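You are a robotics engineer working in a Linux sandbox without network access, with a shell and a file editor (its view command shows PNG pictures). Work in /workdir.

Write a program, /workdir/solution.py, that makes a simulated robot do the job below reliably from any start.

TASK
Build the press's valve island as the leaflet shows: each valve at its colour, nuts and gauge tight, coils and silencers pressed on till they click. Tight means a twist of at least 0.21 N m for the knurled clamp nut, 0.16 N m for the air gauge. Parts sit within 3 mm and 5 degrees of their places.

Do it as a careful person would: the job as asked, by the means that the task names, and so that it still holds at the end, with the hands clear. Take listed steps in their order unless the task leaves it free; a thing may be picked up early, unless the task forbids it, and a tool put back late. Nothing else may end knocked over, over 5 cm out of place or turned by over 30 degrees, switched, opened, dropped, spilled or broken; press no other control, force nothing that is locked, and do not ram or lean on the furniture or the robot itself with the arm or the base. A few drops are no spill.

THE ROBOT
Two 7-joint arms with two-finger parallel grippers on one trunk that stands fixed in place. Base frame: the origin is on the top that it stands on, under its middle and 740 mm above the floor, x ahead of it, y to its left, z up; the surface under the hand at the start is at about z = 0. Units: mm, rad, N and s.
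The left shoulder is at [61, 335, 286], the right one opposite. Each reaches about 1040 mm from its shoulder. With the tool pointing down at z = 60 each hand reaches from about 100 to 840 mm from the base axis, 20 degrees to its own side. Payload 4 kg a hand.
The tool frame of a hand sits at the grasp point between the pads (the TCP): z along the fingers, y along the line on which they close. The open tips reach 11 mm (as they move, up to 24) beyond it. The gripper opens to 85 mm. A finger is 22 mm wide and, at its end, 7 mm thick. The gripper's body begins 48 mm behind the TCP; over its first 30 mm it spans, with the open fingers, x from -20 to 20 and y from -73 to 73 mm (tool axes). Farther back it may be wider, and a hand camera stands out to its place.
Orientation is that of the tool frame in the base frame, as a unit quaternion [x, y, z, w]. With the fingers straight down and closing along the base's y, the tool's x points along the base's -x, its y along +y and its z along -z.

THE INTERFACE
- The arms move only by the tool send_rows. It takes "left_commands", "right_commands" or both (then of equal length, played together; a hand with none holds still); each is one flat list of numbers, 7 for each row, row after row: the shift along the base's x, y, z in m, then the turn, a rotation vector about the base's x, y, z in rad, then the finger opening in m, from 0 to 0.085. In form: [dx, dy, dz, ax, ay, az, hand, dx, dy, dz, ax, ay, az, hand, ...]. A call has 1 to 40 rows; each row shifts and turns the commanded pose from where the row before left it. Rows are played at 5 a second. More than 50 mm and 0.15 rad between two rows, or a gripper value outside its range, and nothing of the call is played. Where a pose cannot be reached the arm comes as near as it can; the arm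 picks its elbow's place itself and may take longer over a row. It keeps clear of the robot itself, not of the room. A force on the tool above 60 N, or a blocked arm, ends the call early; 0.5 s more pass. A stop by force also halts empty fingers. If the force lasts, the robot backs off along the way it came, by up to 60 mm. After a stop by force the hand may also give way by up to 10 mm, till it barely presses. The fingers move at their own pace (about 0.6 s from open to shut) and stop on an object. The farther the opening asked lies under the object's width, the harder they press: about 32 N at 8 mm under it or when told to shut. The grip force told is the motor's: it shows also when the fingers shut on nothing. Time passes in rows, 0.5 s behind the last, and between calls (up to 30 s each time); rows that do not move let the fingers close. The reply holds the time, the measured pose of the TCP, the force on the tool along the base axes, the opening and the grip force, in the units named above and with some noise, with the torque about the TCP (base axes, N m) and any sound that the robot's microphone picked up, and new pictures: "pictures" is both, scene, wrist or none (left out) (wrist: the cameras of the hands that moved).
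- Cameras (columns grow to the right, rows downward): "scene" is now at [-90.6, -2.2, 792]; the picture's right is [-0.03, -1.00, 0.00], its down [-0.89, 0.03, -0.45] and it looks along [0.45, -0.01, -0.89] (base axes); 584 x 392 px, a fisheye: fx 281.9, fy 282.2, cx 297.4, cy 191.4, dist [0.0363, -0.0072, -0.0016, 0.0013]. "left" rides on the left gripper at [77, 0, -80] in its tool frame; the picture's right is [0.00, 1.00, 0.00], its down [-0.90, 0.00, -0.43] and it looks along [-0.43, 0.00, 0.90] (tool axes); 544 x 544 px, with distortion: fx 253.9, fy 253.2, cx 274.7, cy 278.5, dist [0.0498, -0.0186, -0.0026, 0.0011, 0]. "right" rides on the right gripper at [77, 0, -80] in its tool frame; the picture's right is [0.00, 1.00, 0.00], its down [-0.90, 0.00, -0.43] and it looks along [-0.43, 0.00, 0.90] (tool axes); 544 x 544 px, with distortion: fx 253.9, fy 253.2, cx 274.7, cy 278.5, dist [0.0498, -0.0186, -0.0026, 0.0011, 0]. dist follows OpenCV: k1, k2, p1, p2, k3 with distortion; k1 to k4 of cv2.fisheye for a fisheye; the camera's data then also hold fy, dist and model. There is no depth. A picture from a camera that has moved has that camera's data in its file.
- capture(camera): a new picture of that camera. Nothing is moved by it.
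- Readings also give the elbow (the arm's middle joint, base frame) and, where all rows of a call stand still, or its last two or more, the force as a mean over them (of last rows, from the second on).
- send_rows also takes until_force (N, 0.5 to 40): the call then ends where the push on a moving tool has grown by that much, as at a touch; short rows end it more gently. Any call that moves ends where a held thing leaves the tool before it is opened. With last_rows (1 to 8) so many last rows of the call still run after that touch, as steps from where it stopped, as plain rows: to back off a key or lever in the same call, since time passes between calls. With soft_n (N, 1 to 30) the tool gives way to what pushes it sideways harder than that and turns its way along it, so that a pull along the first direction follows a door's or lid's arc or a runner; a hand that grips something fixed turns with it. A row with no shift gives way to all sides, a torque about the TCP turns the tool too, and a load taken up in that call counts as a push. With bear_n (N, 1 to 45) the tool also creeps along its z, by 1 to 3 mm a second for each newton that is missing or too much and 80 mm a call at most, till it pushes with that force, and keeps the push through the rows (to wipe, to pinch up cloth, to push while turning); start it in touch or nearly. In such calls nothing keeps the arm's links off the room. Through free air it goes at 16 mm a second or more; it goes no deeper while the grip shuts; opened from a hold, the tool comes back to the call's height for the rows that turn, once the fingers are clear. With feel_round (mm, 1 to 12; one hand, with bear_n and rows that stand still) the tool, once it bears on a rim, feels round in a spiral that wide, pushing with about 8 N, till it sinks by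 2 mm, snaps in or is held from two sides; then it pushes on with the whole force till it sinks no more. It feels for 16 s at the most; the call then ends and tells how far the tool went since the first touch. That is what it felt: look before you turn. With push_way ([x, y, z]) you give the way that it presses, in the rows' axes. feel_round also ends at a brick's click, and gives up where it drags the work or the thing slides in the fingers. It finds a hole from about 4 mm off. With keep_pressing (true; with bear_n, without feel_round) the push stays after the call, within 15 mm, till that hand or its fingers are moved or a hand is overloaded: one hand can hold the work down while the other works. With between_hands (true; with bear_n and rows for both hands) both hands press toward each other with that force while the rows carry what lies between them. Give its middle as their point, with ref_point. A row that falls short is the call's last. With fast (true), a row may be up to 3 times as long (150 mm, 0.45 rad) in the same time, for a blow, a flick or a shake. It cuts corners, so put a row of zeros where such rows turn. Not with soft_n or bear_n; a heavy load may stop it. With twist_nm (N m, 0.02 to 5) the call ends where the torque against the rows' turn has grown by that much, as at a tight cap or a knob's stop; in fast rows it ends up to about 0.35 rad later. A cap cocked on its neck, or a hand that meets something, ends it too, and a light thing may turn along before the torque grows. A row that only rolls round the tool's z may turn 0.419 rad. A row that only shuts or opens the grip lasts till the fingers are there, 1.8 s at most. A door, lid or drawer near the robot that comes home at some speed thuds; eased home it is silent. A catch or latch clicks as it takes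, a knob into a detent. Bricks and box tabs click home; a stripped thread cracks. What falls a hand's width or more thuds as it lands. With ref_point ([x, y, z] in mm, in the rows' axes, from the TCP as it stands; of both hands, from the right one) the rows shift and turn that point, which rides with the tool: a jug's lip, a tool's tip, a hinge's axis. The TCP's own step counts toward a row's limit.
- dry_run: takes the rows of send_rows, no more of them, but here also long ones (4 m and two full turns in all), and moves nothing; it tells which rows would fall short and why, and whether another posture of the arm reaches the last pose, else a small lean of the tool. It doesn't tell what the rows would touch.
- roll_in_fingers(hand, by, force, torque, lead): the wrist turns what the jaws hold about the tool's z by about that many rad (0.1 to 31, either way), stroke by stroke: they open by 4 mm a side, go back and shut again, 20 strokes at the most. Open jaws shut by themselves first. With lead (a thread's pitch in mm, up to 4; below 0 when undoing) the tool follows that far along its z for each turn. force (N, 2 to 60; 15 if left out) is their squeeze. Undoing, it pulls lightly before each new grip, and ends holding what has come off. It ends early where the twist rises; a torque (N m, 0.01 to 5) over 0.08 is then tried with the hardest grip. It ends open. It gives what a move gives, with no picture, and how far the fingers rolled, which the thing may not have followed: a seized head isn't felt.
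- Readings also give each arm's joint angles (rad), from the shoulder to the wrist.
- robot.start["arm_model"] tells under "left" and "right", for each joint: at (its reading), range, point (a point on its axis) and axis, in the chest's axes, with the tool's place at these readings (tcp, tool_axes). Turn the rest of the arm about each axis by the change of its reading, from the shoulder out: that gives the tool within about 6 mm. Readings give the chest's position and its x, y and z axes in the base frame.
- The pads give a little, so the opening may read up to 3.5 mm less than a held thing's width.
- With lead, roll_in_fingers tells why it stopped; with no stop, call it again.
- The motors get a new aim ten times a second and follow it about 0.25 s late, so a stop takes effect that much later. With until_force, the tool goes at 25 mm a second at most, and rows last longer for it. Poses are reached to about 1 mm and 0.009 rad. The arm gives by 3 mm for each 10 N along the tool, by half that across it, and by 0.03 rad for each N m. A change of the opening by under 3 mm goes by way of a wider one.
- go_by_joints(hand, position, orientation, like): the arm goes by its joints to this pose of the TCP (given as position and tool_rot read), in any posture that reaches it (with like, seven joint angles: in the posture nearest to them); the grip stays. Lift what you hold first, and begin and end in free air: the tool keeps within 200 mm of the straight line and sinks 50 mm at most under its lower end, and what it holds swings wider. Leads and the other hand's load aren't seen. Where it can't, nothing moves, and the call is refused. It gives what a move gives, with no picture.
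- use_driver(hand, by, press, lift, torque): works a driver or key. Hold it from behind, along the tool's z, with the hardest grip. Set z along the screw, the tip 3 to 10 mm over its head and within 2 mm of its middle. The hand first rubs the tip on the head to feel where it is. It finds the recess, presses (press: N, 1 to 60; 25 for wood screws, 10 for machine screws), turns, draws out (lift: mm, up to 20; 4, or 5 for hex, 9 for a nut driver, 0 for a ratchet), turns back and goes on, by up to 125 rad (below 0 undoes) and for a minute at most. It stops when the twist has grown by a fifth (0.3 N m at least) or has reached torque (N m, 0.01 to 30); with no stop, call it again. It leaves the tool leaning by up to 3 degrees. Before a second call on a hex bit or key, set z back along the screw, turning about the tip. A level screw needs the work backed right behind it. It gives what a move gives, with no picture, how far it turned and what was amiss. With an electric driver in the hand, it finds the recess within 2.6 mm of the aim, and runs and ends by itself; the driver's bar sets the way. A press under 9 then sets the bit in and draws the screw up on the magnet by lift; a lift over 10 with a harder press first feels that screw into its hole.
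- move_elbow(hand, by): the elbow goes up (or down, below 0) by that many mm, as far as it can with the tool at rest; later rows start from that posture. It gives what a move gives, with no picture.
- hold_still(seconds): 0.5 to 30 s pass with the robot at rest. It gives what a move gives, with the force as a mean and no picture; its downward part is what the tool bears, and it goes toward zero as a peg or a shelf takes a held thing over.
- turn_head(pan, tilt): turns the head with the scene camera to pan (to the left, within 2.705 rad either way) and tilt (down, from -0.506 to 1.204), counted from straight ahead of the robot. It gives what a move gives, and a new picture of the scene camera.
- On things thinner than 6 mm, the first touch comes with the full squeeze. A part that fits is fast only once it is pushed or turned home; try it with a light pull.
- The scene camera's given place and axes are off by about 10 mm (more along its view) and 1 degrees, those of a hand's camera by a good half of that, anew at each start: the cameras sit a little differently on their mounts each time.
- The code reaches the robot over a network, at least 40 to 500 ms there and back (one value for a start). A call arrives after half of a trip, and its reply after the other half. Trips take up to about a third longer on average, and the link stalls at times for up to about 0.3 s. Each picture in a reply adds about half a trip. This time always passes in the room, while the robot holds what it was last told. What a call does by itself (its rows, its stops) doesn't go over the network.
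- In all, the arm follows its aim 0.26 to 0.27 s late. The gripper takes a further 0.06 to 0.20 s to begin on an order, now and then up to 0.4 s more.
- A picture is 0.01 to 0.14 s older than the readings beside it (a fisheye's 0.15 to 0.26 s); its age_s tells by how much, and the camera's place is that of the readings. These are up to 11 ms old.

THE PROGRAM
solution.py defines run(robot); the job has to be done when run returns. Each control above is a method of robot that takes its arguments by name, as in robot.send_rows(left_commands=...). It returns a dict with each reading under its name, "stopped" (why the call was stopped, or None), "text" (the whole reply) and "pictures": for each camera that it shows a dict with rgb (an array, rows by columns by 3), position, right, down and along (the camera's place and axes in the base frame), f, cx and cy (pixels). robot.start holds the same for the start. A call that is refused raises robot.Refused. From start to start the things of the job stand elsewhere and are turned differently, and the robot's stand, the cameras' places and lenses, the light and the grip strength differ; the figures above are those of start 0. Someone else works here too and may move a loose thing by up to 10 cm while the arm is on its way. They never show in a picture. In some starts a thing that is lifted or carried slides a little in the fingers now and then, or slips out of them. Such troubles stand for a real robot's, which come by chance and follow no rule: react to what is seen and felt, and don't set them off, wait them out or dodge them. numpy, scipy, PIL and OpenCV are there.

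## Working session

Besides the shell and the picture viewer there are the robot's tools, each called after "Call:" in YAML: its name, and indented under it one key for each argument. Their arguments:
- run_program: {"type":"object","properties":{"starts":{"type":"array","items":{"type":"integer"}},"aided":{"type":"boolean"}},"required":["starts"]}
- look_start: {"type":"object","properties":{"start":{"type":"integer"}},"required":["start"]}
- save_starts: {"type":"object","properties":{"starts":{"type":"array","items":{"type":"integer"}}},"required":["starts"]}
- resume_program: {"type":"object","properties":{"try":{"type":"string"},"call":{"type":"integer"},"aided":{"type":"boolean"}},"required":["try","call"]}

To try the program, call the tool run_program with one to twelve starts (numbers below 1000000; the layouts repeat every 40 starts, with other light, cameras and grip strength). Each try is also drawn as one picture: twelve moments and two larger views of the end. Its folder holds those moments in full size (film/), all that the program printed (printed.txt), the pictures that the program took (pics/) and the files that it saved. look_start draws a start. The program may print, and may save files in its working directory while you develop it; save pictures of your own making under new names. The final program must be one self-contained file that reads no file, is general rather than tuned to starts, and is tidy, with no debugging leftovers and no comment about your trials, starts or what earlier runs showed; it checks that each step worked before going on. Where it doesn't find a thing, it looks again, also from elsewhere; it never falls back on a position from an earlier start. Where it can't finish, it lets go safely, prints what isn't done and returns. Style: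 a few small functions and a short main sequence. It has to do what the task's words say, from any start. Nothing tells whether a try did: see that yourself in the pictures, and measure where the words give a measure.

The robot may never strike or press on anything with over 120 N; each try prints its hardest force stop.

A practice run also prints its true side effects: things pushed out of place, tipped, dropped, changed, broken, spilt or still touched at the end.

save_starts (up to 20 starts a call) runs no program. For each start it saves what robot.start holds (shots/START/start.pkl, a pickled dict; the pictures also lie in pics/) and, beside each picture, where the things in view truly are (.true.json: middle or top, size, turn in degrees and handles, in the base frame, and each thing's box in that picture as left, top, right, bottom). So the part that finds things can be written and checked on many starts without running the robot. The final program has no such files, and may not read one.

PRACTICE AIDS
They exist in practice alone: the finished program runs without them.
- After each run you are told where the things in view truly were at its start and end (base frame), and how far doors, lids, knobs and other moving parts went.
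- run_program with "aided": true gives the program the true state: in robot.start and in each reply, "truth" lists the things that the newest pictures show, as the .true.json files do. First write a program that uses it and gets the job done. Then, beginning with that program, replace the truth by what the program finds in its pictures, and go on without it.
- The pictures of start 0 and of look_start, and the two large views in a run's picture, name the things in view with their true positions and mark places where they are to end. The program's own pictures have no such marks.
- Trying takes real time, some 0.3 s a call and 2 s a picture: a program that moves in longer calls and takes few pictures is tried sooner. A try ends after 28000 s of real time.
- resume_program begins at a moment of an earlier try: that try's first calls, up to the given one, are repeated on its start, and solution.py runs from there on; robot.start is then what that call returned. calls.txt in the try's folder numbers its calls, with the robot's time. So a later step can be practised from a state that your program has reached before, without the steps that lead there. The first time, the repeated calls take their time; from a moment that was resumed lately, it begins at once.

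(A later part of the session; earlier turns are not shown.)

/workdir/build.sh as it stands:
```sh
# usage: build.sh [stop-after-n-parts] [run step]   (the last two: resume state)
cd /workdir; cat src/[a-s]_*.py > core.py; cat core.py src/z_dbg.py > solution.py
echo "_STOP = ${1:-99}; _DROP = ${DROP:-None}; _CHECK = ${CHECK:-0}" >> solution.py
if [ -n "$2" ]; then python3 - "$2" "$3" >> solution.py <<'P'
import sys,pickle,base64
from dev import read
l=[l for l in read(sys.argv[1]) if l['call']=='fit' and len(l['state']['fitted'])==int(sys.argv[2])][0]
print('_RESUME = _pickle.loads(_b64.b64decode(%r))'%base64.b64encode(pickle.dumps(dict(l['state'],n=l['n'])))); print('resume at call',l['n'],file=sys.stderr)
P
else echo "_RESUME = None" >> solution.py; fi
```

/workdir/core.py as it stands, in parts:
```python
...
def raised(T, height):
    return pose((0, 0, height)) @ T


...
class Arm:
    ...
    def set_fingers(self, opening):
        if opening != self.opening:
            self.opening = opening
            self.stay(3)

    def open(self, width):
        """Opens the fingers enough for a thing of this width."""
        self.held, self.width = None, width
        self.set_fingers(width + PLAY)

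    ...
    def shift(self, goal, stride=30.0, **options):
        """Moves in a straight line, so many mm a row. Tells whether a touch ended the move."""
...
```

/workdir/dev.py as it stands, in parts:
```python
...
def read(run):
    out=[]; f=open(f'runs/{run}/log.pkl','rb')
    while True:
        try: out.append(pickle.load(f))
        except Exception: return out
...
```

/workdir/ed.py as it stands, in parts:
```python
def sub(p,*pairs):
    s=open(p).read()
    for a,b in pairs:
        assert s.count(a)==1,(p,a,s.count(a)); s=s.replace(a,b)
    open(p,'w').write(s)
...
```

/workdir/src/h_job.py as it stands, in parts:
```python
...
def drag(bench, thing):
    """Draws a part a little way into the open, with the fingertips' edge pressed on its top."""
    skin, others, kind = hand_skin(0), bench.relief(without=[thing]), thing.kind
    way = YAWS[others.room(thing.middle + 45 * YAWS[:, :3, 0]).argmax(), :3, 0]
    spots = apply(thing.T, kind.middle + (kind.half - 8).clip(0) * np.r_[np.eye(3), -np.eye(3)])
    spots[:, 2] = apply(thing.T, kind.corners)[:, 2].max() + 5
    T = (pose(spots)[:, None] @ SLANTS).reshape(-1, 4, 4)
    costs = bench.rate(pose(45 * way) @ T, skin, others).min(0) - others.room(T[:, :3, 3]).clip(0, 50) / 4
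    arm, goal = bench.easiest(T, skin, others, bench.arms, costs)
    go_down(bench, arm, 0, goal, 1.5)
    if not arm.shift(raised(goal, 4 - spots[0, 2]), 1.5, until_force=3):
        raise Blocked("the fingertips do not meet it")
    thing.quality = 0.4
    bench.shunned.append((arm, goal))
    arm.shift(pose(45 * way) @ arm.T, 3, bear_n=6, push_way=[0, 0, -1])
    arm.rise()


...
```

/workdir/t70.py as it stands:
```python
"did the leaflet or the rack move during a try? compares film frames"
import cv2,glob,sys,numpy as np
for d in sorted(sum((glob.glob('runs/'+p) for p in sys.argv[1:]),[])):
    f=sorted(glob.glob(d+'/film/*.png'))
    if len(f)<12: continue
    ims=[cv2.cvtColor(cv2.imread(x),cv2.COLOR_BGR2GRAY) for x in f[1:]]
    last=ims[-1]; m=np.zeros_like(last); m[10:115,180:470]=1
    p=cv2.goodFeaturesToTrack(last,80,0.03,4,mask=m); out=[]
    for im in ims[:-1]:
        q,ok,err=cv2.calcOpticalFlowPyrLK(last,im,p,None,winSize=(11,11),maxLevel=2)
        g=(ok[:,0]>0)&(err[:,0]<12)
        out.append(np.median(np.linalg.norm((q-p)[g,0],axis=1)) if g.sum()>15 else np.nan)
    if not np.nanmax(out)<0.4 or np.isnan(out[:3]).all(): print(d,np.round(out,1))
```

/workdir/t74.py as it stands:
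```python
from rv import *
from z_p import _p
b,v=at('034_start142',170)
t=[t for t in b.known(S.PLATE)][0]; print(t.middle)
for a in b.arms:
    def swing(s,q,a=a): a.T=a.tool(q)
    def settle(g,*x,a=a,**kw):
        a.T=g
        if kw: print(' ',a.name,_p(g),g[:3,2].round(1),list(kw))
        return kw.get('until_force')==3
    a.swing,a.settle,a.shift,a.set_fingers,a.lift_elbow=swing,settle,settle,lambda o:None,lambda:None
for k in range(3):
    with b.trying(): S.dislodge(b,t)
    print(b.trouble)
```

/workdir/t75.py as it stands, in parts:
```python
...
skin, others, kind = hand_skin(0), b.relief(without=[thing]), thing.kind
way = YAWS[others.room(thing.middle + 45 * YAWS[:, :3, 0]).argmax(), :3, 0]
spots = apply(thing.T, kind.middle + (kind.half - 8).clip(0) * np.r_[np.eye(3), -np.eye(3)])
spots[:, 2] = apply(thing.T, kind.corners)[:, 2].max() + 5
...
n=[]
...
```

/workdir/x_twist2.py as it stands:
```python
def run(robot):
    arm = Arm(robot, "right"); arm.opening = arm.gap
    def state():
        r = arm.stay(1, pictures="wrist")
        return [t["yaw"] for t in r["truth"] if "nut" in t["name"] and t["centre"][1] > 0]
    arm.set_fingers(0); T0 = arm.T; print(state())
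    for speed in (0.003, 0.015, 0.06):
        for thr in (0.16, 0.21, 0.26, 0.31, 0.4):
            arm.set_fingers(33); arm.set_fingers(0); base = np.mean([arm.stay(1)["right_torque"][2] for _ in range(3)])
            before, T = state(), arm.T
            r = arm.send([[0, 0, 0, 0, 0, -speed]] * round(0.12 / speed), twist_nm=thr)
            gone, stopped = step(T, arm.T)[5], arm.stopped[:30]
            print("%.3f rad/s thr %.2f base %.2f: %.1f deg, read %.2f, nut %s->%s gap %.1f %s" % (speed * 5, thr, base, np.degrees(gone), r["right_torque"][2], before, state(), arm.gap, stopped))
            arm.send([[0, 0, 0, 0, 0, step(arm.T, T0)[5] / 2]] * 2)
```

```bash
cd /workdir; python3 - <<'E'
from ed import sub
sub('src/h_job.py',('(kind.half - 8).clip(0) *','(kind.half - 5) *'),
('''    if not arm.shift(raised(goal, 4 - spots''','''    arm.set_fingers(0)
    if not arm.shift(raised(goal, 4 - spots'''))
E
sh build.sh 5 034_start142 4; python3 t75.py | head -22 | cut -c1-160; python3 t74.py
```

```text
[ 0.3 -1.   0. ] [[ 84.3 285.   17.2]
 [ 65.3 279.   17.2]
 [ 84.7 282.3  17.2]
 [ 85.2 279.6  17.2]
 [104.2 285.7  17.2]
 [ 84.7 282.3  17.2]] [ 1.   1.9  3.3  6.4 13.3  3.3]
0
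left 109 0
right 394 0
[('throttle plate', array([ 84.7, 282.3,   6.1]))]
2 (112.2 271.8 39.2 y120 t-60) [-0.4  0.7 -0.5] [(array([ 87.9, 289. ,  36.3]), array([ 11. , -12.5,  24.9]), np.int16(700)), (array([ 90. , 290.2,  36.3]), arr
2 (115.6 274.3 39.2 y135 t-60) [-0.6  0.6 -0.5] [(array([259.9, 183.8,  71.6]), array([ -55.,   38., -160.]), np.int16(71)), (array([257.7, 149. ,  97.1]), arra
6 (108.4 270.2 39.2 y105 t-60) [-0.2  0.8 -0.5] [(array([ 89.8, 291. ,  32.4]), array([  6.6, -12.5,  24.9]), np.int16(700)), (array([ 91.8, 291.9,  33.1]), arr
8 (118.1 277.7 39.2 y150 t-60) [-0.7  0.4 -0.5] [(array([100.9, 302. ,  36.3]), array([11. , 12.5, 24.9]), np.int16(700)), (array([262. , 194.6,  71.6]), array(
9 (119.7 281.5 39.2 y165 t-60) [-0.8  0.2 -0.5] [(array([ 98.9, 300.1,  32.4]), array([ 6.6, 12.5, 24.9]), np.int16(700)), (array([ 95.5, 295.8,  36.3]), array(
[ 84.7 282.3   6.1]
  right (115.2 272.3 39.2 y120 t-60) [-0.4  0.7 -0.5] ['stride', 'until_force']
  right (115.2 272.3 26.0 y120 t-60) [-0.4  0.7 -0.5] ['until_force']
  right (126.8 228.8 26.0 y120 t-60) [-0.4  0.7 -0.5] ['bear_n', 'push_way']
no hand can get there
  right (115.2 272.3 39.2 y120 t-60) [-0.4  0.7 -0.5] ['stride', 'until_force']
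  right (115.2 272.3 26.0 y120 t-60) [-0.4  0.7 -0.5] ['until_force']
  right (126.8 228.8 26.0 y120 t-60) [-0.4  0.7 -0.5] ['bear_n', 'push_way']
no hand can get there
  right (115.2 272.3 39.2 y120 t-60) [-0.4  0.7 -0.5] ['stride', 'until_force']
  right (115.2 272.3 26.0 y120 t-60) [-0.4  0.7 -0.5] ['until_force']
  right (126.8 228.8 26.0 y120 t-60) [-0.4  0.7 -0.5] ['bear_n', 'push_way']
no hand can get thereresume at call 158
```

Call:
resume_program:
  try: "runs/034_start142"
  call: 158

```text
start 142: the program ran to its end; ended at 1436 s after 371 calls; force stops 0; side effects: none; picture: runs/035_start142/film.png
truly, at the start (base frame, mm): throttle plate middle [320.0, 417.0, 6.0], turned 8.0 degrees; blue valve middle [506.0, 489.0, 24.0], turned 101.0 degrees; throttle plate middle [194.0, 525.0, 6.0], turned 63.0 degrees; red valve middle [366.0, 296.0, 24.0], turned -116.0 degrees; throttle plate middle [566.0, 337.0, 6.0], turned -41.0 degrees; green valve middle [402.0, 579.0, 24.0], turned 66.0 degrees; throttle plate middle [109.0, 218.0, 6.0], turned 115.0 degrees; yellow valve middle [414.0, 350.0, 24.0], turned 93.0 degrees; black clamp bar middle [149.0, 428.0, 5.0], turned 6.0 degrees; black coil middle [190.0, -190.0, 16.0], turned -10.0 degrees; black coil middle [115.0, -246.0, 16.0], turned 142.0 degrees; black coil middle [234.0, -229.0, 16.0], turned -125.0 degrees; black coil middle [176.0, -354.0, 16.0], turned -46.0 degrees; knurled clamp nut middle [391.0, -124.0, 7.0], turned 48.0 degrees; white silencer middle [416.0, -236.0, 24.0], turned -91.0 degrees; knurled clamp nut middle [460.0, -301.0, 7.0], turned 33.0 degrees
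truly, at the end (base frame, mm): throttle plate middle [275.0, 110.0, 40.0], turned -90.0 degrees; blue valve middle [506.0, 489.0, 24.0], turned 101.0 degrees; throttle plate middle [276.0, 30.0, 40.0], turned 90.0 degrees; red valve middle [366.0, 296.0, 24.0], turned -116.0 degrees; throttle plate middle [276.0, 70.0, 40.0], turned -90.0 degrees; green valve middle [402.0, 579.0, 24.0], turned 66.0 degrees; throttle plate middle [85.0, 282.0, 6.0], turned 100.0 degrees; yellow valve middle [414.0, 350.0, 24.0], turned 93.0 degrees; black clamp bar middle [149.0, 428.0, 5.0], turned 6.0 degrees; black coil middle [190.0, -190.0, 16.0], turned -10.0 degrees; black coil middle [115.0, -246.0, 16.0], turned 142.0 degrees; black coil middle [234.0, -229.0, 16.0], turned -125.0 degrees; black coil middle [176.0, -354.0, 16.0], turned -46.0 degrees; air gauge middle [275.0, 205.0, 54.0], turned 22.0 degrees
^^^^^^
RuntimeError: dev: step too slow

4 fitted ['4:#164 there is none to be seen', '4:#171 no hand can get there', '4:#175 the robot refused: it found no way there', '4:#181 no hand can get there', '4:#186 the robot refused: it found no way there', '4:#190 no hand can get there', '4:#195 the robot refused: it found no way there', '4:#199 no hand can get there', '4:#204 the robot refused: it found no way there', '4:#208 no hand can get there', '4:#213 the robot refused: it found no way there', '4:#308 no hand can get there']
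sim 1436 s, real 726 s, cpu 88 s, calls 484
```

```bash
cd /workdir; grep -A9 "#171 " runs/035_start142/log.txt | cut -c1-220; grep -h "would meet\|REFUSED" runs/03[1-4]*/log.txt | sed 's/.*row [0-9]*: //' | cut -c1-170 | sort | uniq -c | sort -rn | head -20
```

```text
   #171 591s r look.look n2  (159.0 227.7 147.3 y151 t-21) F[0, 0, 0] g85.1  PIC
 seen plate 84,282 t0 q0.87; coil 245,431 t89 q0.63
 plan throttle plate (84.8 282.2 0.1 y100 t0) q0.87 NO GRASP
TROUBLE Failed no hand can get there
   #172 595s r open.set_fingers n3  (159.0 227.8 147.3 y151 t-21) F[0, 0, 0] g10.3 
   #173 596s r rise.shift n1  (159.2 227.7 153.7 y151 t-21) F[0, 1, -1] g10.3 
   REFUSED go_by_joints it found no way there; nothing moved [115.0, 272.0, 147.0] [1.1, 0.8, -0.0, 2.0, 1.3, -0.9, -0.5]
   #174 600s r swing.swing n0  (328.2 281.7 124.9 y131 t-40) F[0, 0, -1] g10.3 q[1.2, 0.7, 0.0, 1.8, 0.4, -0.0, 0.7] 
   REFUSED go_by_joints it found no way there; nothing moved [115.0, 272.0, 147.0] [1.1, 0.8, -0.0, 2.0, 1.3, -0.9, -0.5]
   #175 603s r swing.swing n0  (258.4 313.4 136.1 y136 t-51) F[0, 0, 0] g10.3 q[1.1, 0.7, -0.0, 1.9, 0.8, -0.4, 0.1] 
      5 the arm would meet the other arm; sho']
      3    REFUSED go_by_joints it found no way there; nothing moved [75.0, -244.0, 152.0] [1.5, 0.6, 0.0, 1.6, -0.1, 0.7, -2.7]
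      3    REFUSED go_by_joints it found no way there; nothing moved [181.0, -296.0, 150.0] [1.4, 0.9, 0.0, 0.9, -0.0, 1.3, 2.5]
      3    REFUSED go_by_joints it found no way there; nothing moved [180.0, -296.0, 150.0] [1.4, 0.9, 0.0, 0.9, 0.0, 1.3, 0.5]
      3    REFUSED go_by_joints it found no way there; nothing moved [174.0, 355.0, 145.0] [1.4, 1.1, -0.0, 0.5, 0.0, 1.5, -0.8]
      3    REFUSED go_by_joints it found no way there; nothing moved [168.0, -302.0, 150.0] [1.4, 0.9, 0.0, 0.9, 0.0, 1.3, -1.7]
      3    REFUSED go_by_joints it found no way there; nothing moved [166.0, -302.0, 150.0] [1.4, 0.9, 0.0, 0.9, 0.0, 1.3, -1.7]
      2 the arm would meet the robot's body; "]
      2 the arm would meet the other arm; shor']
      2    REFUSED go_by_joints it found no way there; nothing moved [432.0, -21.0, 752.0] [0.2, -0.1, 0.0, 1.6, 1.5, -1.0, -0.4]
      2    REFUSED go_by_joints it found no way there; nothing moved [406.0, 48.0, 769.0] [0.3, -0.1, -0.0, 1.6, 1.5, -1.0, -0.4]
      2    REFUSED go_by_joints it found no way there; nothing moved [350.0, -167.0, 830.0] [0.8, -0.0, 0.0, 1.5, 1.1, -0.6, -0.4]
      2    REFUSED go_by_joints it found no way there; nothing moved [275.0, 48.0, 150.0] [0.6, 0.4, -0.0, 2.4, 1.2, -0.6, -0.4]
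      1 the arm would meet the other arm; s']
      1    REFUSED go_by_joints it found no way there; nothing moved [578.0, -270.0, 533.0] [0.8, 0.5, 0.0, 1.1, -0.3, 0.4, 0.2]
      1    REFUSED go_by_joints it found no way there; nothing moved [572.0, -674.0, 80.0] [-0.5, 0.8, -0.0, 1.5, 0.5, 0.6, -0.6]
      1    REFUSED go_by_joints it found no way there; nothing moved [557.0, -397.0, 150.0] [-0.4, 1.1, -0.0, 0.9, -0.5, 1.8, -0.6]
      1    REFUSED go_by_joints it found no way there; nothing moved [435.0, -114.0, 151.0] [-0.0, 0.9, -0.0, 1.6, -0.8, 1.4, 2.6]
      1    REFUSED go_by_joints it found no way there; nothing moved [380.0, -165.0, 285.0] [1.0, 0.5, 0.0, 1.4, -0.1, 1.0, 0.2]
      1    REFUSED go_by_joints it found no way there; nothing moved [308.0, -71.0, 152.0] [0.3, 0.7, -0.0, 1.8, -0.6, 1.3, 2.6]
```

```bash
cd /workdir; cp src_034/* src/ 2>/dev/null; diff -r src src_034 && echo same; sh build.sh; cp core.py solution.py; wc -l solution.py; awk 'length>120' solution.py; grep -n -i "truth\|open(\"\|pickle\|trial\|debug\|earlier run\|start [0-9]\|print(" solution.py; grep -n "#" solution.py | grep -v "# -----" ; python3 - <<'E'
import ast,builtins,collections
src=open('solution.py').read(); t=ast.parse(src)
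loads=collections.Counter([n.id for n in ast.walk(t) if isinstance(n,ast.Name) and isinstance(n.ctx,ast.Load)]+[n.attr for n in ast.walk(t) if isinstance(n,ast.Attribute)])
defs={n.name for n in ast.walk(t) if isinstance(n,(ast.FunctionDef,ast.ClassDef))}|{n.id for n in ast.walk(t) if isinstance(n,ast.Name) and isinstance(n.ctx,ast.Store)}|{(a.asname or a.name) for n in ast.walk(t) if isinstance(n,(ast.Import,ast.ImportFrom)) for a in n.names}
args={n.arg for n in ast.walk(t) if isinstance(n,ast.arg)}|{n.name for n in ast.walk(t) if isinstance(n,ast.ExceptHandler)}
print('unused',[d for d in defs if not loads[d]])
print('undefined',{n.id for n in ast.walk(t) if isinstance(n,ast.Name)}-defs-args-set(dir(builtins)))
import solution
E
```

```text
same
1629 solution.py
1626:        print("The valve island is built.")
1628:        print(f"Stopped: {why}. Not fitted:", ", ".join(seat.kind.name for seat in seats) if seats else "every part")
unused ['_', '__post_init__']
undefined set()
```

Call:
run_program:
  starts: [30,32,35,36,38,39,201,208,215,222,229,237]

```text
start 30: the program ran to its end; ended at 1807 s after 570 calls; force stops 0; side effects: none; picture: runs/036_start30/film.png
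truly, at the start (base frame, mm): throttle plate middle [277.0, -78.0, 6.0], turned -34.0 degrees; blue valve middle [135.0, 258.0, 24.0], turned 54.0 degrees; throttle plate middle [173.0, 330.0, 6.0], turned 62.0 degrees; red valve middle [336.0, 90.0, 24.0], turned -46.0 degrees; throttle plate middle [334.0, 0.0, 6.0], turned 142.0 degrees; green valve middle [386.0, 249.0, 24.0], turned -13.0 degrees; throttle plate middle [418.0, 157.0, 6.0], turned -96.0 degrees; yellow valve middle [311.0, 165.0, 24.0], turned 99.0 degrees; black clamp bar middle [500.0, 265.0, 5.0], turned -88.0 degrees; black coil middle [196.0, -373.0, 16.0], turned -93.0 degrees; black coil middle [342.0, -388.0, 16.0], turned -139.0 degrees; knurled clamp nut middle [388.0, -298.0, 7.0], turned 80.0 degrees; white silencer middle [308.0, -258.0, 24.0], turned 15.0 degrees; knurled clamp nut middle [307.0, -477.0, 7.0], turned -8.0 degrees; white silencer middle [290.0, -423.0, 24.0], turned 136.0 degrees; air gauge middle [255.0, -485.0, 28.0], turned -90.0 degrees
truly, at the end (base frame, mm): blue valve middle [175.0, -40.0, 70.0], turned -89.0 degrees; red valve middle [175.0, -80.0, 70.0], turned -89.0 degrees; throttle plate middle [175.0, -40.0, 40.0], turned -90.0 degrees; green valve middle [175.0, -120.0, 70.0], turned -91.0 degrees; yellow valve middle [175.0, -160.0, 70.0], turned -90.0 degrees; black clamp bar middle [161.0, -100.0, 79.0], turned 90.0 degrees; black coil middle [189.0, -120.0, 90.0], turned -49.0 degrees; black coil middle [189.0, -40.0, 90.0], turned 12.0 degrees; black coil middle [189.0, -160.0, 90.0], turned 129.0 degrees; black coil middle [189.0, -80.0, 90.0], turned -36.0 degrees; knurled clamp nut middle [161.0, 0.0, 91.0], turned 172.0 degrees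; white silencer middle [200.0, -258.0, 60.0], turned 60.0 degrees; knurled clamp nut middle [161.0, -200.0, 91.0], turned 28.0 degrees; white silencer middle [150.0, -258.0, 60.0], turned -164.0 degrees; air gauge middle [175.0, 55.0, 54.0], turned -83.0 degrees
The valve island is built.

start 32: the program ran to its end; ended at 1563 s after 469 calls; force stops 0; side effects: none; picture: runs/036_start32/film.png
truly, at the start (base frame, mm): throttle plate middle [246.0, 231.0, 6.0], turned 99.0 degrees; blue valve middle [224.0, 321.0, 24.0], turned -41.0 degrees; throttle plate middle [329.0, 314.0, 6.0], turned 17.0 degrees; red valve middle [382.0, 139.0, 24.0], turned 45.0 degrees; throttle plate middle [273.0, 482.0, 6.0], turned -91.0 degrees; green valve middle [413.0, 389.0, 24.0], turned 137.0 degrees; throttle plate middle [90.0, 173.0, 6.0], turned -66.0 degrees; yellow valve middle [438.0, 275.0, 24.0], turned 35.0 degrees; black clamp bar middle [533.0, 280.0, 5.0], turned 67.0 degrees; black coil middle [243.0, -306.0, 16.0], turned -136.0 degrees; black coil middle [291.0, -297.0, 16.0], turned 108.0 degrees; black coil middle [200.0, -400.0, 16.0], turned 108.0 degrees; black coil middle [406.0, -476.0, 16.0], turned -26.0 degrees; knurled clamp nut middle [452.0, -180.0, 7.0], turned -99.0 degrees; white silencer middle [395.0, -133.0, 24.0], turned -106.0 degrees; knurled clamp nut middle [464.0, -266.0, 7.0], turned 112.0 degrees
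truly, at the end (base frame, mm): blue valve middle [274.0, 11.0, 70.0], turned -90.0 degrees; red valve middle [275.0, -29.0, 70.0], turned -90.0 degrees; throttle plate middle [275.0, -110.0, 40.0], turned -90.0 degrees; green valve middle [275.0, -70.0, 70.0], turned -91.0 degrees; yellow valve middle [275.0, -109.0, 70.0], turned -90.0 degrees; black clamp bar middle [261.0, -50.0, 79.0], turned 90.0 degrees; black coil middle [289.0, -70.0, 90.0], turned -31.0 degrees; black coil middle [289.0, -29.0, 90.0], turned 153.0 degrees; black coil middle [289.0, -109.0, 90.0], turned 63.0 degrees; black coil middle [288.0, 11.0, 90.0], turned 139.0 degrees; knurled clamp nut middle [261.0, 50.0, 91.0], turned -110.0 degrees; white silencer middle [300.0, -208.0, 60.0], turned -120.0 degrees; knurled clamp nut middle [261.0, -150.0, 91.0], turned 121.0 degrees; white silencer middle [250.0, -208.0, 60.0], turned 39.0 degrees; air gauge middle [275.0, 105.0, 54.0], turned 69.0 degrees
The valve island is built.

start 35: the program ran to its end; ended at 1470 s after 434 calls; force stops 0; side effects: none; picture: runs/036_start35/film.png
truly, at the start (base frame, mm): throttle plate middle [351.0, -57.0, 6.0], turned -169.0 degrees; blue valve middle [337.0, 300.0, 24.0], turned 127.0 degrees; throttle plate middle [392.0, 84.0, 6.0], turned 16.0 degrees; red valve middle [259.0, 170.0, 24.0], turned 172.0 degrees; throttle plate middle [273.0, 322.0, 6.0], turned -165.0 degrees; green valve middle [282.0, 423.0, 24.0], turned 153.0 degrees; throttle plate middle [69.0, 135.0, 6.0], turned 123.0 degrees; yellow valve middle [335.0, 166.0, 24.0], turned 60.0 degrees; black clamp bar middle [487.0, 266.0, 5.0], turned -146.0 degrees; black coil middle [352.0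, -199.0, 16.0], turned -132.0 degrees; black coil middle [214.0, -408.0, 16.0], turned -115.0 degrees; knurled clamp nut middle [391.0, -134.0, 7.0], turned 80.0 degrees; white silencer middle [309.0, -208.0, 24.0], turned -111.0 degrees; knurled clamp nut middle [487.0, -376.0, 7.0], turned 44.0 degrees; white silencer middle [410.0, -427.0, 24.0], turned -113.0 degrees; air gauge middle [305.0, -485.0, 28.0], turned -90.0 degrees
truly, at the end (base frame, mm): throttle plate middle [224.0, -80.0, 40.0], turned -90.0 degrees; blue valve middle [224.0, -40.0, 70.0], turned -91.0 degrees; throttle plate middle [224.0, -39.0, 40.0], turned -90.0 degrees; red valve middle [226.0, -80.0, 70.0], turned -90.0 degrees; throttle plate middle [225.0, -160.0, 40.0], turned 90.0 degrees; green valve middle [226.0, -120.0, 70.0], turned -90.0 degrees; yellow valve middle [225.0, -160.0, 70.0], turned -90.0 degrees; black clamp bar middle [211.0, -99.0, 79.0], turned 90.0 degrees; black coil middle [238.0, -40.0, 90.0], turned -132.0 degrees; black coil middle [240.0, -80.0, 90.0], turned -159.0 degrees; black coil middle [239.0, -160.0, 90.0], turned 28.0 degrees; black coil middle [240.0, -120.0, 90.0], turned 33.0 degrees; knurled clamp nut middle [211.0, 0.0, 91.0], turned 80.0 degrees; white silencer middle [250.0, -258.0, 60.0], turned -111.0 degrees; knurled clamp nut middle [211.0, -200.0, 91.0], turned 140.0 degrees; white silencer middle [200.0, -258.0, 60.0], turned -68.0 degrees
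The valve island is built.

start 36: the program ran to its end; ended at 145 s after 38 calls; force stops 0; side effects: none; picture: runs/036_start36/film.png
truly, at the start (base frame, mm): throttle plate middle [384.0, -68.0, 6.0], turned -99.0 degrees; throttle plate middle [113.0, 142.0, 6.0], turned 127.0 degrees; red valve middle [198.0, -51.0, 24.0], turned 51.0 degrees; throttle plate middle [298.0, -186.0, 6.0], turned -12.0 degrees; green valve middle [208.0, -166.0, 24.0], turned 141.0 degrees; throttle plate middle [103.0, 37.0, 6.0], turned -122.0 degrees; yellow valve middle [169.0, -108.0, 24.0], turned 91.0 degrees; black clamp bar middle [264.0, -317.0, 5.0], turned 157.0 degrees; black coil middle [245.0, 489.0, 16.0], turned -39.0 degrees; black coil middle [327.0, 518.0, 16.0], turned -48.0 degrees; black coil middle [292.0, 581.0, 16.0], turned -80.0 degrees; black coil middle [356.0, 642.0, 16.0], turned -29.0 degrees; white silencer middle [198.0, 438.0, 28.0], turned 77.0 degrees; air gauge middle [191.0, 704.0, 18.0], turned -28.0 degrees
truly, at the end (base frame, mm): throttle plate middle [384.0, -68.0, 6.0], turned -99.0 degrees; blue valve middle [-117.0, -75.0, 24.0], turned 151.0 degrees; throttle plate middle [113.0, 142.0, 6.0], turned 127.0 degrees; red valve middle [198.0, -51.0, 24.0], turned 51.0 degrees; throttle plate middle [298.0, -186.0, 6.0], turned -12.0 degrees; green valve middle [208.0, -166.0, 24.0], turned 141.0 degrees; throttle plate middle [103.0, 37.0, 6.0], turned -122.0 degrees; yellow valve middle [169.0, -108.0, 24.0], turned 91.0 degrees; black clamp bar middle [264.0, -317.0, 5.0], turned 157.0 degrees; black coil middle [245.0, 489.0, 16.0], turned -39.0 degrees; black coil middle [327.0, 518.0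, 16.0], turned -48.0 degrees; black coil middle [292.0, 581.0, 16.0], turned -80.0 degrees; black coil middle [356.0, 642.0, 16.0], turned -29.0 degrees; knurled clamp nut middle [68.0, 459.0, 7.0], turned 56.0 degrees; white silencer middle [198.0, 438.0, 28.0], turned 77.0 degrees; knurled clamp nut middle [126.0, 435.0, 7.0], turned -8.0 degrees
Stopped: the colour labels cannot be read. Not fitted: every part

start 38: the program ran to its end; ended at 1479 s after 455 calls; force stops 0; side effects: none; picture: runs/036_start38/film.png
truly, at the start (base frame, mm): throttle plate middle [271.0, 567.0, 6.0], turned 131.0 degrees; blue valve middle [488.0, 434.0, 24.0], turned -29.0 degrees; throttle plate middle [349.0, 531.0, 6.0], turned -141.0 degrees; red valve middle [387.0, 237.0, 24.0], turned -43.0 degrees; throttle plate middle [172.0, 243.0, 6.0], turned -149.0 degrees; green valve middle [372.0, 425.0, 24.0], turned -83.0 degrees; yellow valve middle [473.0, 297.0, 24.0], turned 111.0 degrees; black clamp bar middle [602.0, 409.0, 5.0], turned 121.0 degrees; black coil middle [253.0, -209.0, 16.0], turned 169.0 degrees; black coil middle [140.0, -213.0, 16.0], turned 140.0 degrees; black coil middle [241.0, -313.0, 16.0], turned -120.0 degrees; black coil middle [343.0, -475.0, 16.0], turned -140.0 degrees; knurled clamp nut middle [480.0, -171.0, 7.0], turned -51.0 degrees; white silencer middle [291.0, -188.0, 24.0], turned 176.0 degrees; knurled clamp nut middle [452.0, -308.0, 7.0], turned -98.0 degrees; white silencer middle [302.0, -235.0, 24.0], turned -122.0 degrees
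truly, at the end (base frame, mm): throttle plate middle [276.0, 70.0, 40.0], turned 90.0 degrees; blue valve middle [274.0, 109.0, 70.0], turned -90.0 degrees; throttle plate middle [275.0, 30.0, 40.0], turned 90.0 degrees; red valve middle [276.0, 70.0, 70.0], turned -90.0 degrees; green valve middle [276.0, 30.0, 70.0], turned -90.0 degrees; throttle plate middle [275.0, -10.0, 40.0], turned -90.0 degrees; yellow valve middle [274.0, -11.0, 70.0], turned -90.0 degrees; black clamp bar middle [261.0, 49.0, 79.0], turned 90.0 degrees; black coil middle [288.0, -11.0, 90.0], turned 169.0 degrees; black coil middle [290.0, 30.0, 90.0], turned 95.0 degrees; black coil middle [290.0, 70.0, 90.0], turned -15.0 degrees; black coil middle [288.0, 109.0, 90.0], turned 40.0 degrees; knurled clamp nut middle [261.0, 150.0, 91.0], turned 59.0 degrees; white silencer middle [300.0, -108.0, 60.0], turned -168.0 degrees; knurled clamp nut middle [261.0, -50.0, 91.0], turned -37.0 degrees; white silencer middle [250.0, -108.0, 60.0], turned -152.0 degrees
The valve island is built.

start 39: the program ran to its end; ended at 1479 s after 422 calls; force stops 0; side effects: none; picture: runs/036_start39/film.png
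truly, at the start (base frame, mm): throttle plate middle [511.0, 18.0, 6.0], turned -174.0 degrees; blue valve middle [467.0, 267.0, 24.0], turned -83.0 degrees; throttle plate middle [164.0, 97.0, 6.0], turned 113.0 degrees; red valve middle [454.0, 187.0, 24.0], turned -39.0 degrees; throttle plate middle [283.0, 430.0, 6.0], turned -21.0 degrees; green valve middle [371.0, 433.0, 24.0], turned 172.0 degrees; throttle plate middle [169.0, 268.0, 6.0], turned 154.0 degrees; yellow valve middle [376.0, 295.0, 24.0], turned -82.0 degrees; black clamp bar middle [409.0, -8.0, 5.0], turned 76.0 degrees; black coil middle [180.0, -175.0, 16.0], turned -132.0 degrees; black coil middle [169.0, -241.0, 16.0], turned -123.0 degrees; black coil middle [208.0, -387.0, 16.0], turned -162.0 degrees; black coil middle [245.0, -431.0, 16.0], turned 54.0 degrees; knurled clamp nut middle [419.0, -237.0, 7.0], turned -55.0 degrees; white silencer middle [480.0, -177.0, 24.0], turned 34.0 degrees; knurled clamp nut middle [505.0, -367.0, 7.0], turned 104.0 degrees
truly, at the end (base frame, mm): blue valve middle [275.0, 10.0, 70.0], turned -90.0 degrees; throttle plate middle [275.0, -30.0, 40.0], turned 90.0 degrees; red valve middle [276.0, -30.0, 70.0], turned -91.0 degrees; throttle plate middle [275.0, -110.0, 40.0], turned -91.0 degrees; green valve middle [276.0, -70.0, 70.0], turned -91.0 degrees; throttle plate middle [275.0, -70.0, 40.0], turned 90.0 degrees; yellow valve middle [275.0, -110.0, 70.0], turned -90.0 degrees; black clamp bar middle [261.0, -50.0, 79.0], turned 90.0 degrees; black coil middle [289.0, 10.0, 90.0], turned 168.0 degrees; black coil middle [290.0, -31.0, 90.0], turned -31.0 degrees; black coil middle [290.0, -70.0, 90.0], turned 153.0 degrees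; black coil middle [289.0, -110.0, 90.0], turned -6.0 degrees; knurled clamp nut middle [261.0, 50.0, 91.0], turned -23.0 degrees; white silencer middle [300.0, -208.0, 60.0], turned 35.0 degrees; knurled clamp nut middle [261.0, -150.0, 91.0], turned 78.0 degrees; white silencer middle [250.0, -208.0, 60.0], turned -51.0 degrees
The valve island is built.

start 201: the program ran to its end; ended at 1374 s after 389 calls; force stops 0; side effects: none; picture: runs/036_start201/film.png
truly, at the start (base frame, mm): throttle plate middle [390.0, -23.0, 6.0], turned -60.0 degrees; blue valve middle [287.0, 355.0, 24.0], turned 155.0 degrees; throttle plate middle [443.0, 138.0, 6.0], turned -111.0 degrees; red valve middle [415.0, 277.0, 24.0], turned -87.0 degrees; throttle plate middle [115.0, 148.0, 6.0], turned -65.0 degrees; green valve middle [287.0, 494.0, 24.0], turned 54.0 degrees; throttle plate middle [388.0, 461.0, 6.0], turned 146.0 degrees; yellow valve middle [379.0, 391.0, 24.0], turned -102.0 degrees; black clamp bar middle [577.0, 354.0, 5.0], turned 29.0 degrees; black coil middle [380.0, -84.0, 16.0], turned 158.0 degrees; black coil middle [230.0, -214.0, 16.0], turned -138.0 degrees; black coil middle [403.0, -202.0, 16.0], turned 33.0 degrees; black coil middle [204.0, -393.0, 16.0], turned 77.0 degrees; knurled clamp nut middle [491.0, -153.0, 7.0], turned 71.0 degrees; white silencer middle [468.0, -12.0, 24.0], turned 31.0 degrees; knurled clamp nut middle [460.0, -237.0, 7.0], turned -108.0 degrees
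truly, at the end (base frame, mm): blue valve middle [276.0, 110.0, 70.0], turned -90.0 degrees; red valve middle [275.0, 70.0, 70.0], turned -90.0 degrees; green valve middle [275.0, 30.0, 70.0], turned -90.0 degrees; throttle plate middle [275.0, -9.0, 40.0], turned 90.0 degrees; yellow valve middle [276.0, -9.0, 70.0], turned -90.0 degrees; black clamp bar middle [262.0, 49.0, 79.0], turned -90.0 degrees; black coil middle [289.0, 70.0, 90.0], turned -156.0 degrees; black coil middle [290.0, 110.0, 90.0], turned -137.0 degrees; black coil middle [289.0, 30.0, 90.0], turned -72.0 degrees; black coil middle [290.0, -9.0, 90.0], turned -42.0 degrees; knurled clamp nut middle [261.0, 150.0, 91.0], turned 41.0 degrees; white silencer middle [300.0, -108.0, 60.0], turned 1.0 degrees; knurled clamp nut middle [261.0, -50.0, 91.0], turned -76.0 degrees; white silencer middle [250.0, -108.0, 60.0], turned -74.0 degrees; air gauge middle [275.0, 205.0, 54.0], turned -137.0 degrees
The valve island is built.

start 208: the program ran to its end; ended at 1693 s after 513 calls; force stops 0; side effects: none; picture: runs/036_start208/film.png
truly, at the start (base frame, mm): throttle plate middle [268.0, 256.0, 6.0], turned -98.0 degrees; blue valve middle [360.0, 156.0, 24.0], turned -77.0 degrees; throttle plate middle [109.0, 188.0, 6.0], turned -138.0 degrees; red valve middle [406.0, 92.0, 24.0], turned -72.0 degrees; throttle plate middle [372.0, -26.0, 6.0], turned 86.0 degrees; green valve middle [161.0, 365.0, 24.0], turned -87.0 degrees; throttle plate middle [518.0, 203.0, 6.0], turned 166.0 degrees; yellow valve middle [236.0, 165.0, 24.0], turned 83.0 degrees; black clamp bar middle [354.0, 441.0, 5.0], turned 12.0 degrees; black coil middle [74.0, -247.0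, 16.0], turned 48.0 degrees; black coil middle [210.0, -565.0, 16.0], turned 77.0 degrees; knurled clamp nut middle [453.0, -215.0, 7.0], turned -30.0 degrees; white silencer middle [395.0, -315.0, 24.0], turned 143.0 degrees; knurled clamp nut middle [369.0, -446.0, 7.0], turned 84.0 degrees; white silencer middle [248.0, -371.0, 24.0], turned -179.0 degrees; leaflet middle [606.0, -176.0, 133.0], turned -88.0 degrees
truly, at the end (base frame, mm): blue valve middle [226.0, -40.0, 70.0], turned -90.0 degrees; red valve middle [226.0, -80.0, 70.0], turned -90.0 degrees; green valve middle [226.0, -120.0, 70.0], turned -90.0 degrees; yellow valve middle [225.0, -160.0, 70.0], turned -90.0 degrees; black clamp bar middle [211.0, -99.0, 79.0], turned -90.0 degrees; black coil middle [239.0, -160.0, 90.0], turned 62.0 degrees; black coil middle [240.0, -40.0, 90.0], turned -176.0 degrees; black coil middle [240.0, -120.0, 90.0], turned 78.0 degrees; black coil middle [240.0, -80.0, 90.0], turned 163.0 degrees; knurled clamp nut middle [211.0, 0.0, 91.0], turned -75.0 degrees; white silencer middle [250.0, -258.0, 60.0], turned 152.0 degrees; knurled clamp nut middle [211.0, -200.0, 91.0], turned 117.0 degrees; white silencer middle [200.0, -258.0, 60.0], turned -134.0 degrees; air gauge middle [225.0, 55.0, 54.0], turned 91.0 degrees
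The valve island is built.

start 215: the program ran to its end; ended at 1624 s after 504 calls; force stops 0; side effects: none; picture: runs/036_start215/film.png
truly, at the start (base frame, mm): throttle plate middle [75.0, 234.0, 6.0], turned -58.0 degrees; blue valve middle [218.0, 190.0, 24.0], turned 134.0 degrees; throttle plate middle [471.0, 26.0, 6.0], turned 117.0 degrees; red valve middle [296.0, 113.0, 24.0], turned 6.0 degrees; throttle plate middle [176.0, 331.0, 6.0], turned 133.0 degrees; green valve middle [352.0, 276.0, 24.0], turned -10.0 degrees; throttle plate middle [489.0, -45.0, 6.0], turned -130.0 degrees; yellow valve middle [369.0, 107.0, 24.0], turned -69.0 degrees; black clamp bar middle [533.0, 190.0, 5.0], turned 65.0 degrees; black coil middle [165.0, -283.0, 16.0], turned -12.0 degrees; black coil middle [247.0, -398.0, 16.0], turned -139.0 degrees; black coil middle [286.0, -536.0, 16.0], turned -65.0 degrees; knurled clamp nut middle [428.0, -365.0, 7.0], turned 149.0 degrees; white silencer middle [304.0, -393.0, 24.0], turned -45.0 degrees; knurled clamp nut middle [513.0, -415.0, 7.0], turned -115.0 degrees; white silencer middle [309.0, -483.0, 24.0], turned -66.0 degrees
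truly, at the end (base frame, mm): blue valve middle [275.0, -90.0, 70.0], turned -90.0 degrees; red valve middle [275.0, -130.0, 70.0], turned -90.0 degrees; throttle plate middle [275.0, -210.0, 40.0], turned -91.0 degrees; green valve middle [275.0, -170.0, 70.0], turned -91.0 degrees; yellow valve middle [276.0, -210.0, 70.0], turned -91.0 degrees; black clamp bar middle [262.0, -151.0, 79.0], turned 90.0 degrees; black coil middle [289.0, -170.0, 90.0], turned -57.0 degrees; black coil middle [290.0, -210.0, 90.0], turned -148.0 degrees; black coil middle [289.0, -130.0, 90.0], turned -79.0 degrees; black coil middle [289.0, -90.0, 90.0], turned -109.0 degrees; knurled clamp nut middle [261.0, -50.0, 91.0], turned -58.0 degrees; white silencer middle [300.0, -308.0, 60.0], turned -45.0 degrees; knurled clamp nut middle [261.0, -250.0, 91.0], turned -69.0 degrees; white silencer middle [250.0, -308.0, 60.0], turned -37.0 degrees; air gauge middle [275.0, 5.0, 54.0], turned 77.0 degrees
The valve island is built.

start 222: the program ran to its end; ended at 1555 s after 477 calls; force stops 0; side effects: none; picture: runs/036_start222/film.png
truly, at the start (base frame, mm): throttle plate middle [321.0, 417.0, 6.0], turned 8.0 degrees; blue valve middle [507.0, 489.0, 24.0], turned 101.0 degrees; throttle plate middle [194.0, 525.0, 6.0], turned 62.0 degrees; red valve middle [366.0, 296.0, 24.0], turned -116.0 degrees; throttle plate middle [566.0, 337.0, 6.0], turned -41.0 degrees; green valve middle [402.0, 579.0, 24.0], turned 66.0 degrees; throttle plate middle [109.0, 218.0, 6.0], turned 115.0 degrees; yellow valve middle [415.0, 350.0, 24.0], turned 93.0 degrees; black clamp bar middle [149.0, 428.0, 5.0], turned 6.0 degrees; black coil middle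 [190.0, -190.0, 16.0], turned -10.0 degrees; black coil middle [115.0, -246.0, 16.0], turned 142.0 degrees; black coil middle [234.0, -230.0, 16.0], turned -125.0 degrees; black coil middle [176.0, -354.0, 16.0], turned -46.0 degrees; knurled clamp nut middle [391.0, -124.0, 7.0], turned 48.0 degrees; white silencer middle [416.0, -236.0, 24.0], turned -91.0 degrees; knurled clamp nut middle [460.0, -301.0, 7.0], turned 33.0 degrees
truly, at the end (base frame, mm): blue valve middle [276.0, 110.0, 70.0], turned -89.0 degrees; red valve middle [275.0, 70.0, 70.0], turned -91.0 degrees; throttle plate middle [276.0, -11.0, 40.0], turned -90.0 degrees; green valve middle [276.0, 29.0, 70.0], turned -90.0 degrees; yellow valve middle [276.0, -10.0, 70.0], turned -90.0 degrees; black clamp bar middle [261.0, 49.0, 79.0], turned -90.0 degrees; black coil middle [290.0, 110.0, 90.0], turned -12.0 degrees; black coil middle [290.0, -10.0, 90.0], turned 32.0 degrees; black coil middle [289.0, 70.0, 90.0], turned -35.0 degrees; black coil middle [290.0, 30.0, 90.0], turned 58.0 degrees; knurled clamp nut middle [261.0, 150.0, 91.0], turned 173.0 degrees; white silencer middle [300.0, -108.0, 60.0], turned -60.0 degrees; knurled clamp nut middle [261.0, -50.0, 91.0], turned 78.0 degrees; white silencer middle [250.0, -108.0, 60.0], turned -105.0 degrees; air gauge middle [275.0, 205.0, 54.0], turned 5.0 degrees
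The valve island is built.

start 229: the program ran to its end; ended at 1598 s after 434 calls; force stops 0; side effects: none; picture: runs/036_start229/film.png
truly, at the start (base frame, mm): throttle plate middle [429.0, 157.0, 6.0], turned 1.0 degrees; blue valve middle [547.0, 421.0, 24.0], turned -147.0 degrees; throttle plate middle [174.0, 186.0, 6.0], turned -29.0 degrees; red valve middle [303.0, 383.0, 24.0], turned -91.0 degrees; throttle plate middle [187.0, 284.0, 6.0], turned 9.0 degrees; green valve middle [309.0, 457.0, 24.0], turned 97.0 degrees; throttle plate middle [110.0, 470.0, 6.0], turned 88.0 degrees; yellow valve middle [441.0, 391.0, 24.0], turned -169.0 degrees; black clamp bar middle [362.0, 270.0, 5.0], turned -5.0 degrees; black coil middle [206.0, -184.0, 16.0], turned 43.0 degrees; black coil middle [240.0, -281.0, 16.0], turned -136.0 degrees; black coil middle [177.0, -288.0, 16.0], turned -74.0 degrees; black coil middle [260.0, -345.0, 16.0], turned -25.0 degrees; knurled clamp nut middle [552.0, -170.0, 7.0], turned -145.0 degrees; white silencer middle [331.0, -116.0, 28.0], turned -51.0 degrees; knurled clamp nut middle [458.0, -320.0, 7.0], turned -136.0 degrees
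truly, at the end (base frame, mm): throttle plate middle [275.0, 70.0, 40.0], turned -90.0 degrees; blue valve middle [274.0, 110.0, 70.0], turned -89.0 degrees; red valve middle [275.0, 70.0, 70.0], turned -90.0 degrees; throttle plate middle [275.0, 30.0, 40.0], turned -90.0 degrees; green valve middle [275.0, 30.0, 70.0], turned -90.0 degrees; throttle plate middle [275.0, -10.0, 40.0], turned -89.0 degrees; yellow valve middle [275.0, -10.0, 70.0], turned -90.0 degrees; black clamp bar middle [261.0, 49.0, 79.0], turned -90.0 degrees; black coil middle [288.0, 110.0, 90.0], turned -2.0 degrees; black coil middle [289.0, 70.0, 90.0], turned -45.0 degrees; black coil middle [289.0, 30.0, 90.0], turned 0.0 degrees; black coil middle [289.0, -10.0, 90.0], turned -70.0 degrees; knurled clamp nut middle [261.0, 150.0, 91.0], turned -21.0 degrees; white silencer middle [250.0, -108.0, 60.0], turned -66.0 degrees; knurled clamp nut middle [261.0, -50.0, 91.0], turned -57.0 degrees; white silencer middle [300.0, -108.0, 60.0], turned -15.0 degrees
The valve island is built.

start 237: the program ran to its end; ended at 1457 s after 433 calls; force stops 0; side effects: none; picture: runs/036_start237/film.png
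truly, at the start (base frame, mm): throttle plate middle [343.0, -34.0, 6.0], turned -116.0 degrees; blue valve middle [467.0, 408.0, 24.0], turned -133.0 degrees; throttle plate middle [131.0, 60.0, 6.0], turned -78.0 degrees; red valve middle [327.0, 220.0, 24.0], turned -27.0 degrees; throttle plate middle [279.0, 387.0, 6.0], turned -160.0 degrees; green valve middle [344.0, 433.0, 24.0], turned -96.0 degrees; throttle plate middle [91.0, 238.0, 6.0], turned 136.0 degrees; yellow valve middle [217.0, 302.0, 24.0], turned -96.0 degrees; black clamp bar middle [428.0, 171.0, 5.0], turned 84.0 degrees; black coil middle [199.0, -271.0, 16.0], turned -30.0 degrees; black coil middle [190.0, -344.0, 16.0], turned 65.0 degrees; black coil middle [261.0, -269.0, 16.0], turned -55.0 degrees; black coil middle [263.0, -439.0, 16.0], turned -101.0 degrees; knurled clamp nut middle [397.0, -315.0, 7.0], turned -140.0 degrees; white silencer middle [434.0, -166.0, 24.0], turned -115.0 degrees; knurled clamp nut middle [582.0, -266.0, 7.0], turned 132.0 degrees
truly, at the end (base frame, mm): blue valve middle [226.0, 60.0, 70.0], turned -91.0 degrees; throttle plate middle [224.0, -60.0, 40.0], turned -90.0 degrees; red valve middle [225.0, 19.0, 70.0], turned -90.0 degrees; throttle plate middle [224.0, 19.0, 40.0], turned 90.0 degrees; green valve middle [224.0, -20.0, 70.0], turned -90.0 degrees; throttle plate middle [224.0, -20.0, 40.0], turned -90.0 degrees; yellow valve middle [225.0, -60.0, 70.0], turned -90.0 degrees; black clamp bar middle [211.0, 0.0, 79.0], turned 90.0 degrees; black coil middle [239.0, 20.0, 90.0], turned 90.0 degrees; black coil middle [238.0, -20.0, 90.0], turned -10.0 degrees; black coil middle [240.0, 60.0, 90.0], turned -55.0 degrees; black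 coil middle [239.0, -60.0, 90.0], turned -12.0 degrees; knurled clamp nut middle [211.0, 100.0, 91.0], turned 36.0 degrees; knurled clamp nut middle [211.0, -100.0, 91.0], turned -119.0 degrees; white silencer middle [200.0, -158.0, 60.0], turned -93.0 degrees; air gauge middle [225.0, 155.0, 54.0], turned -138.0 degrees
The valve island is built.
```

```bash
cd /workdir; cmp core.py solution.py && echo same; ls runs | grep 036; ls runs/036_start36 runs/036_start36/pics; cat runs/036_start36/printed.txt; cat runs/036_start36/calls.txt | head -50; timeout 60 python3 t70.py '036_*'
```

```text
same
036_start201
036_start208
036_start215
036_start222
036_start229
036_start237
036_start30
036_start32
036_start35
036_start36
036_start38
036_start39
runs/036_start36:
calls.txt
film
film.png
pics
printed.txt
solution.py

runs/036_start36/pics:
000_left.json
000_left.png
000_right.json
000_right.png
000_scene.json
000_scene.png
006_scene.json
006_scene.png
011_right.json
011_right.png
014_right.json
014_right.png
017_right.json
017_right.png
020_right.json
020_right.png
023_right.json
023_right.png
032_left.json
032_left.png
035_left.json
035_left.png
038_left.json
038_left.png
041_left.json
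041_left.png
044_left.json
044_left.png
046_left.json
046_left.png
049_left.json
049_left.png
051_left.json
051_left.png
Stopped: the colour labels cannot be read. Not fitted: every part
1 12.7 s go_by_joints
2 14.4 s send_rows
3 21.0 s go_by_joints
4 22.9 s turn_head
5 27.1 s go_by_joints
6 30.4 s go_by_joints
7 33.7 s go_by_joints
8 35.2 s send_rows
9 39.5 s go_by_joints
10 41.0 s send_rows
11 48.0 s go_by_joints
12 49.5 s send_rows
13 55.0 s go_by_joints
14 56.5 s send_rows
15 70.7 s go_by_joints
16 72.3 s send_rows
17 76.0 s go_by_joints
18 79.3 s go_by_joints
19 82.5 s go_by_joints
20 85.5 s go_by_joints
21 88.5 s go_by_joints
22 89.9 s send_rows
23 101.5 s go_by_joints
24 103.1 s send_rows
25 107.0 s go_by_joints
26 108.4 s send_rows
27 113.2 s go_by_joints
28 114.7 s send_rows
29 123.9 s go_by_joints
30 125.5 s send_rows
31 128.1 s go_by_joints
32 129.5 s send_rows
33 132.0 s go_by_joints
34 133.4 s send_rows
35 136.9 s go_by_joints
36 138.3 s send_rows
37 141.9 s go_by_joints
38 145.2 s go_by_joints
runs/036_start36 [nan nan nan nan nan nan nan nan nan nan]/workdir/t70.py:13: RuntimeWarning: All-NaN axis encountered
  if not np.nanmax(out)<0.4 or np.isnan(out[:3]).all(): print(d,np.round(out,1))
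```

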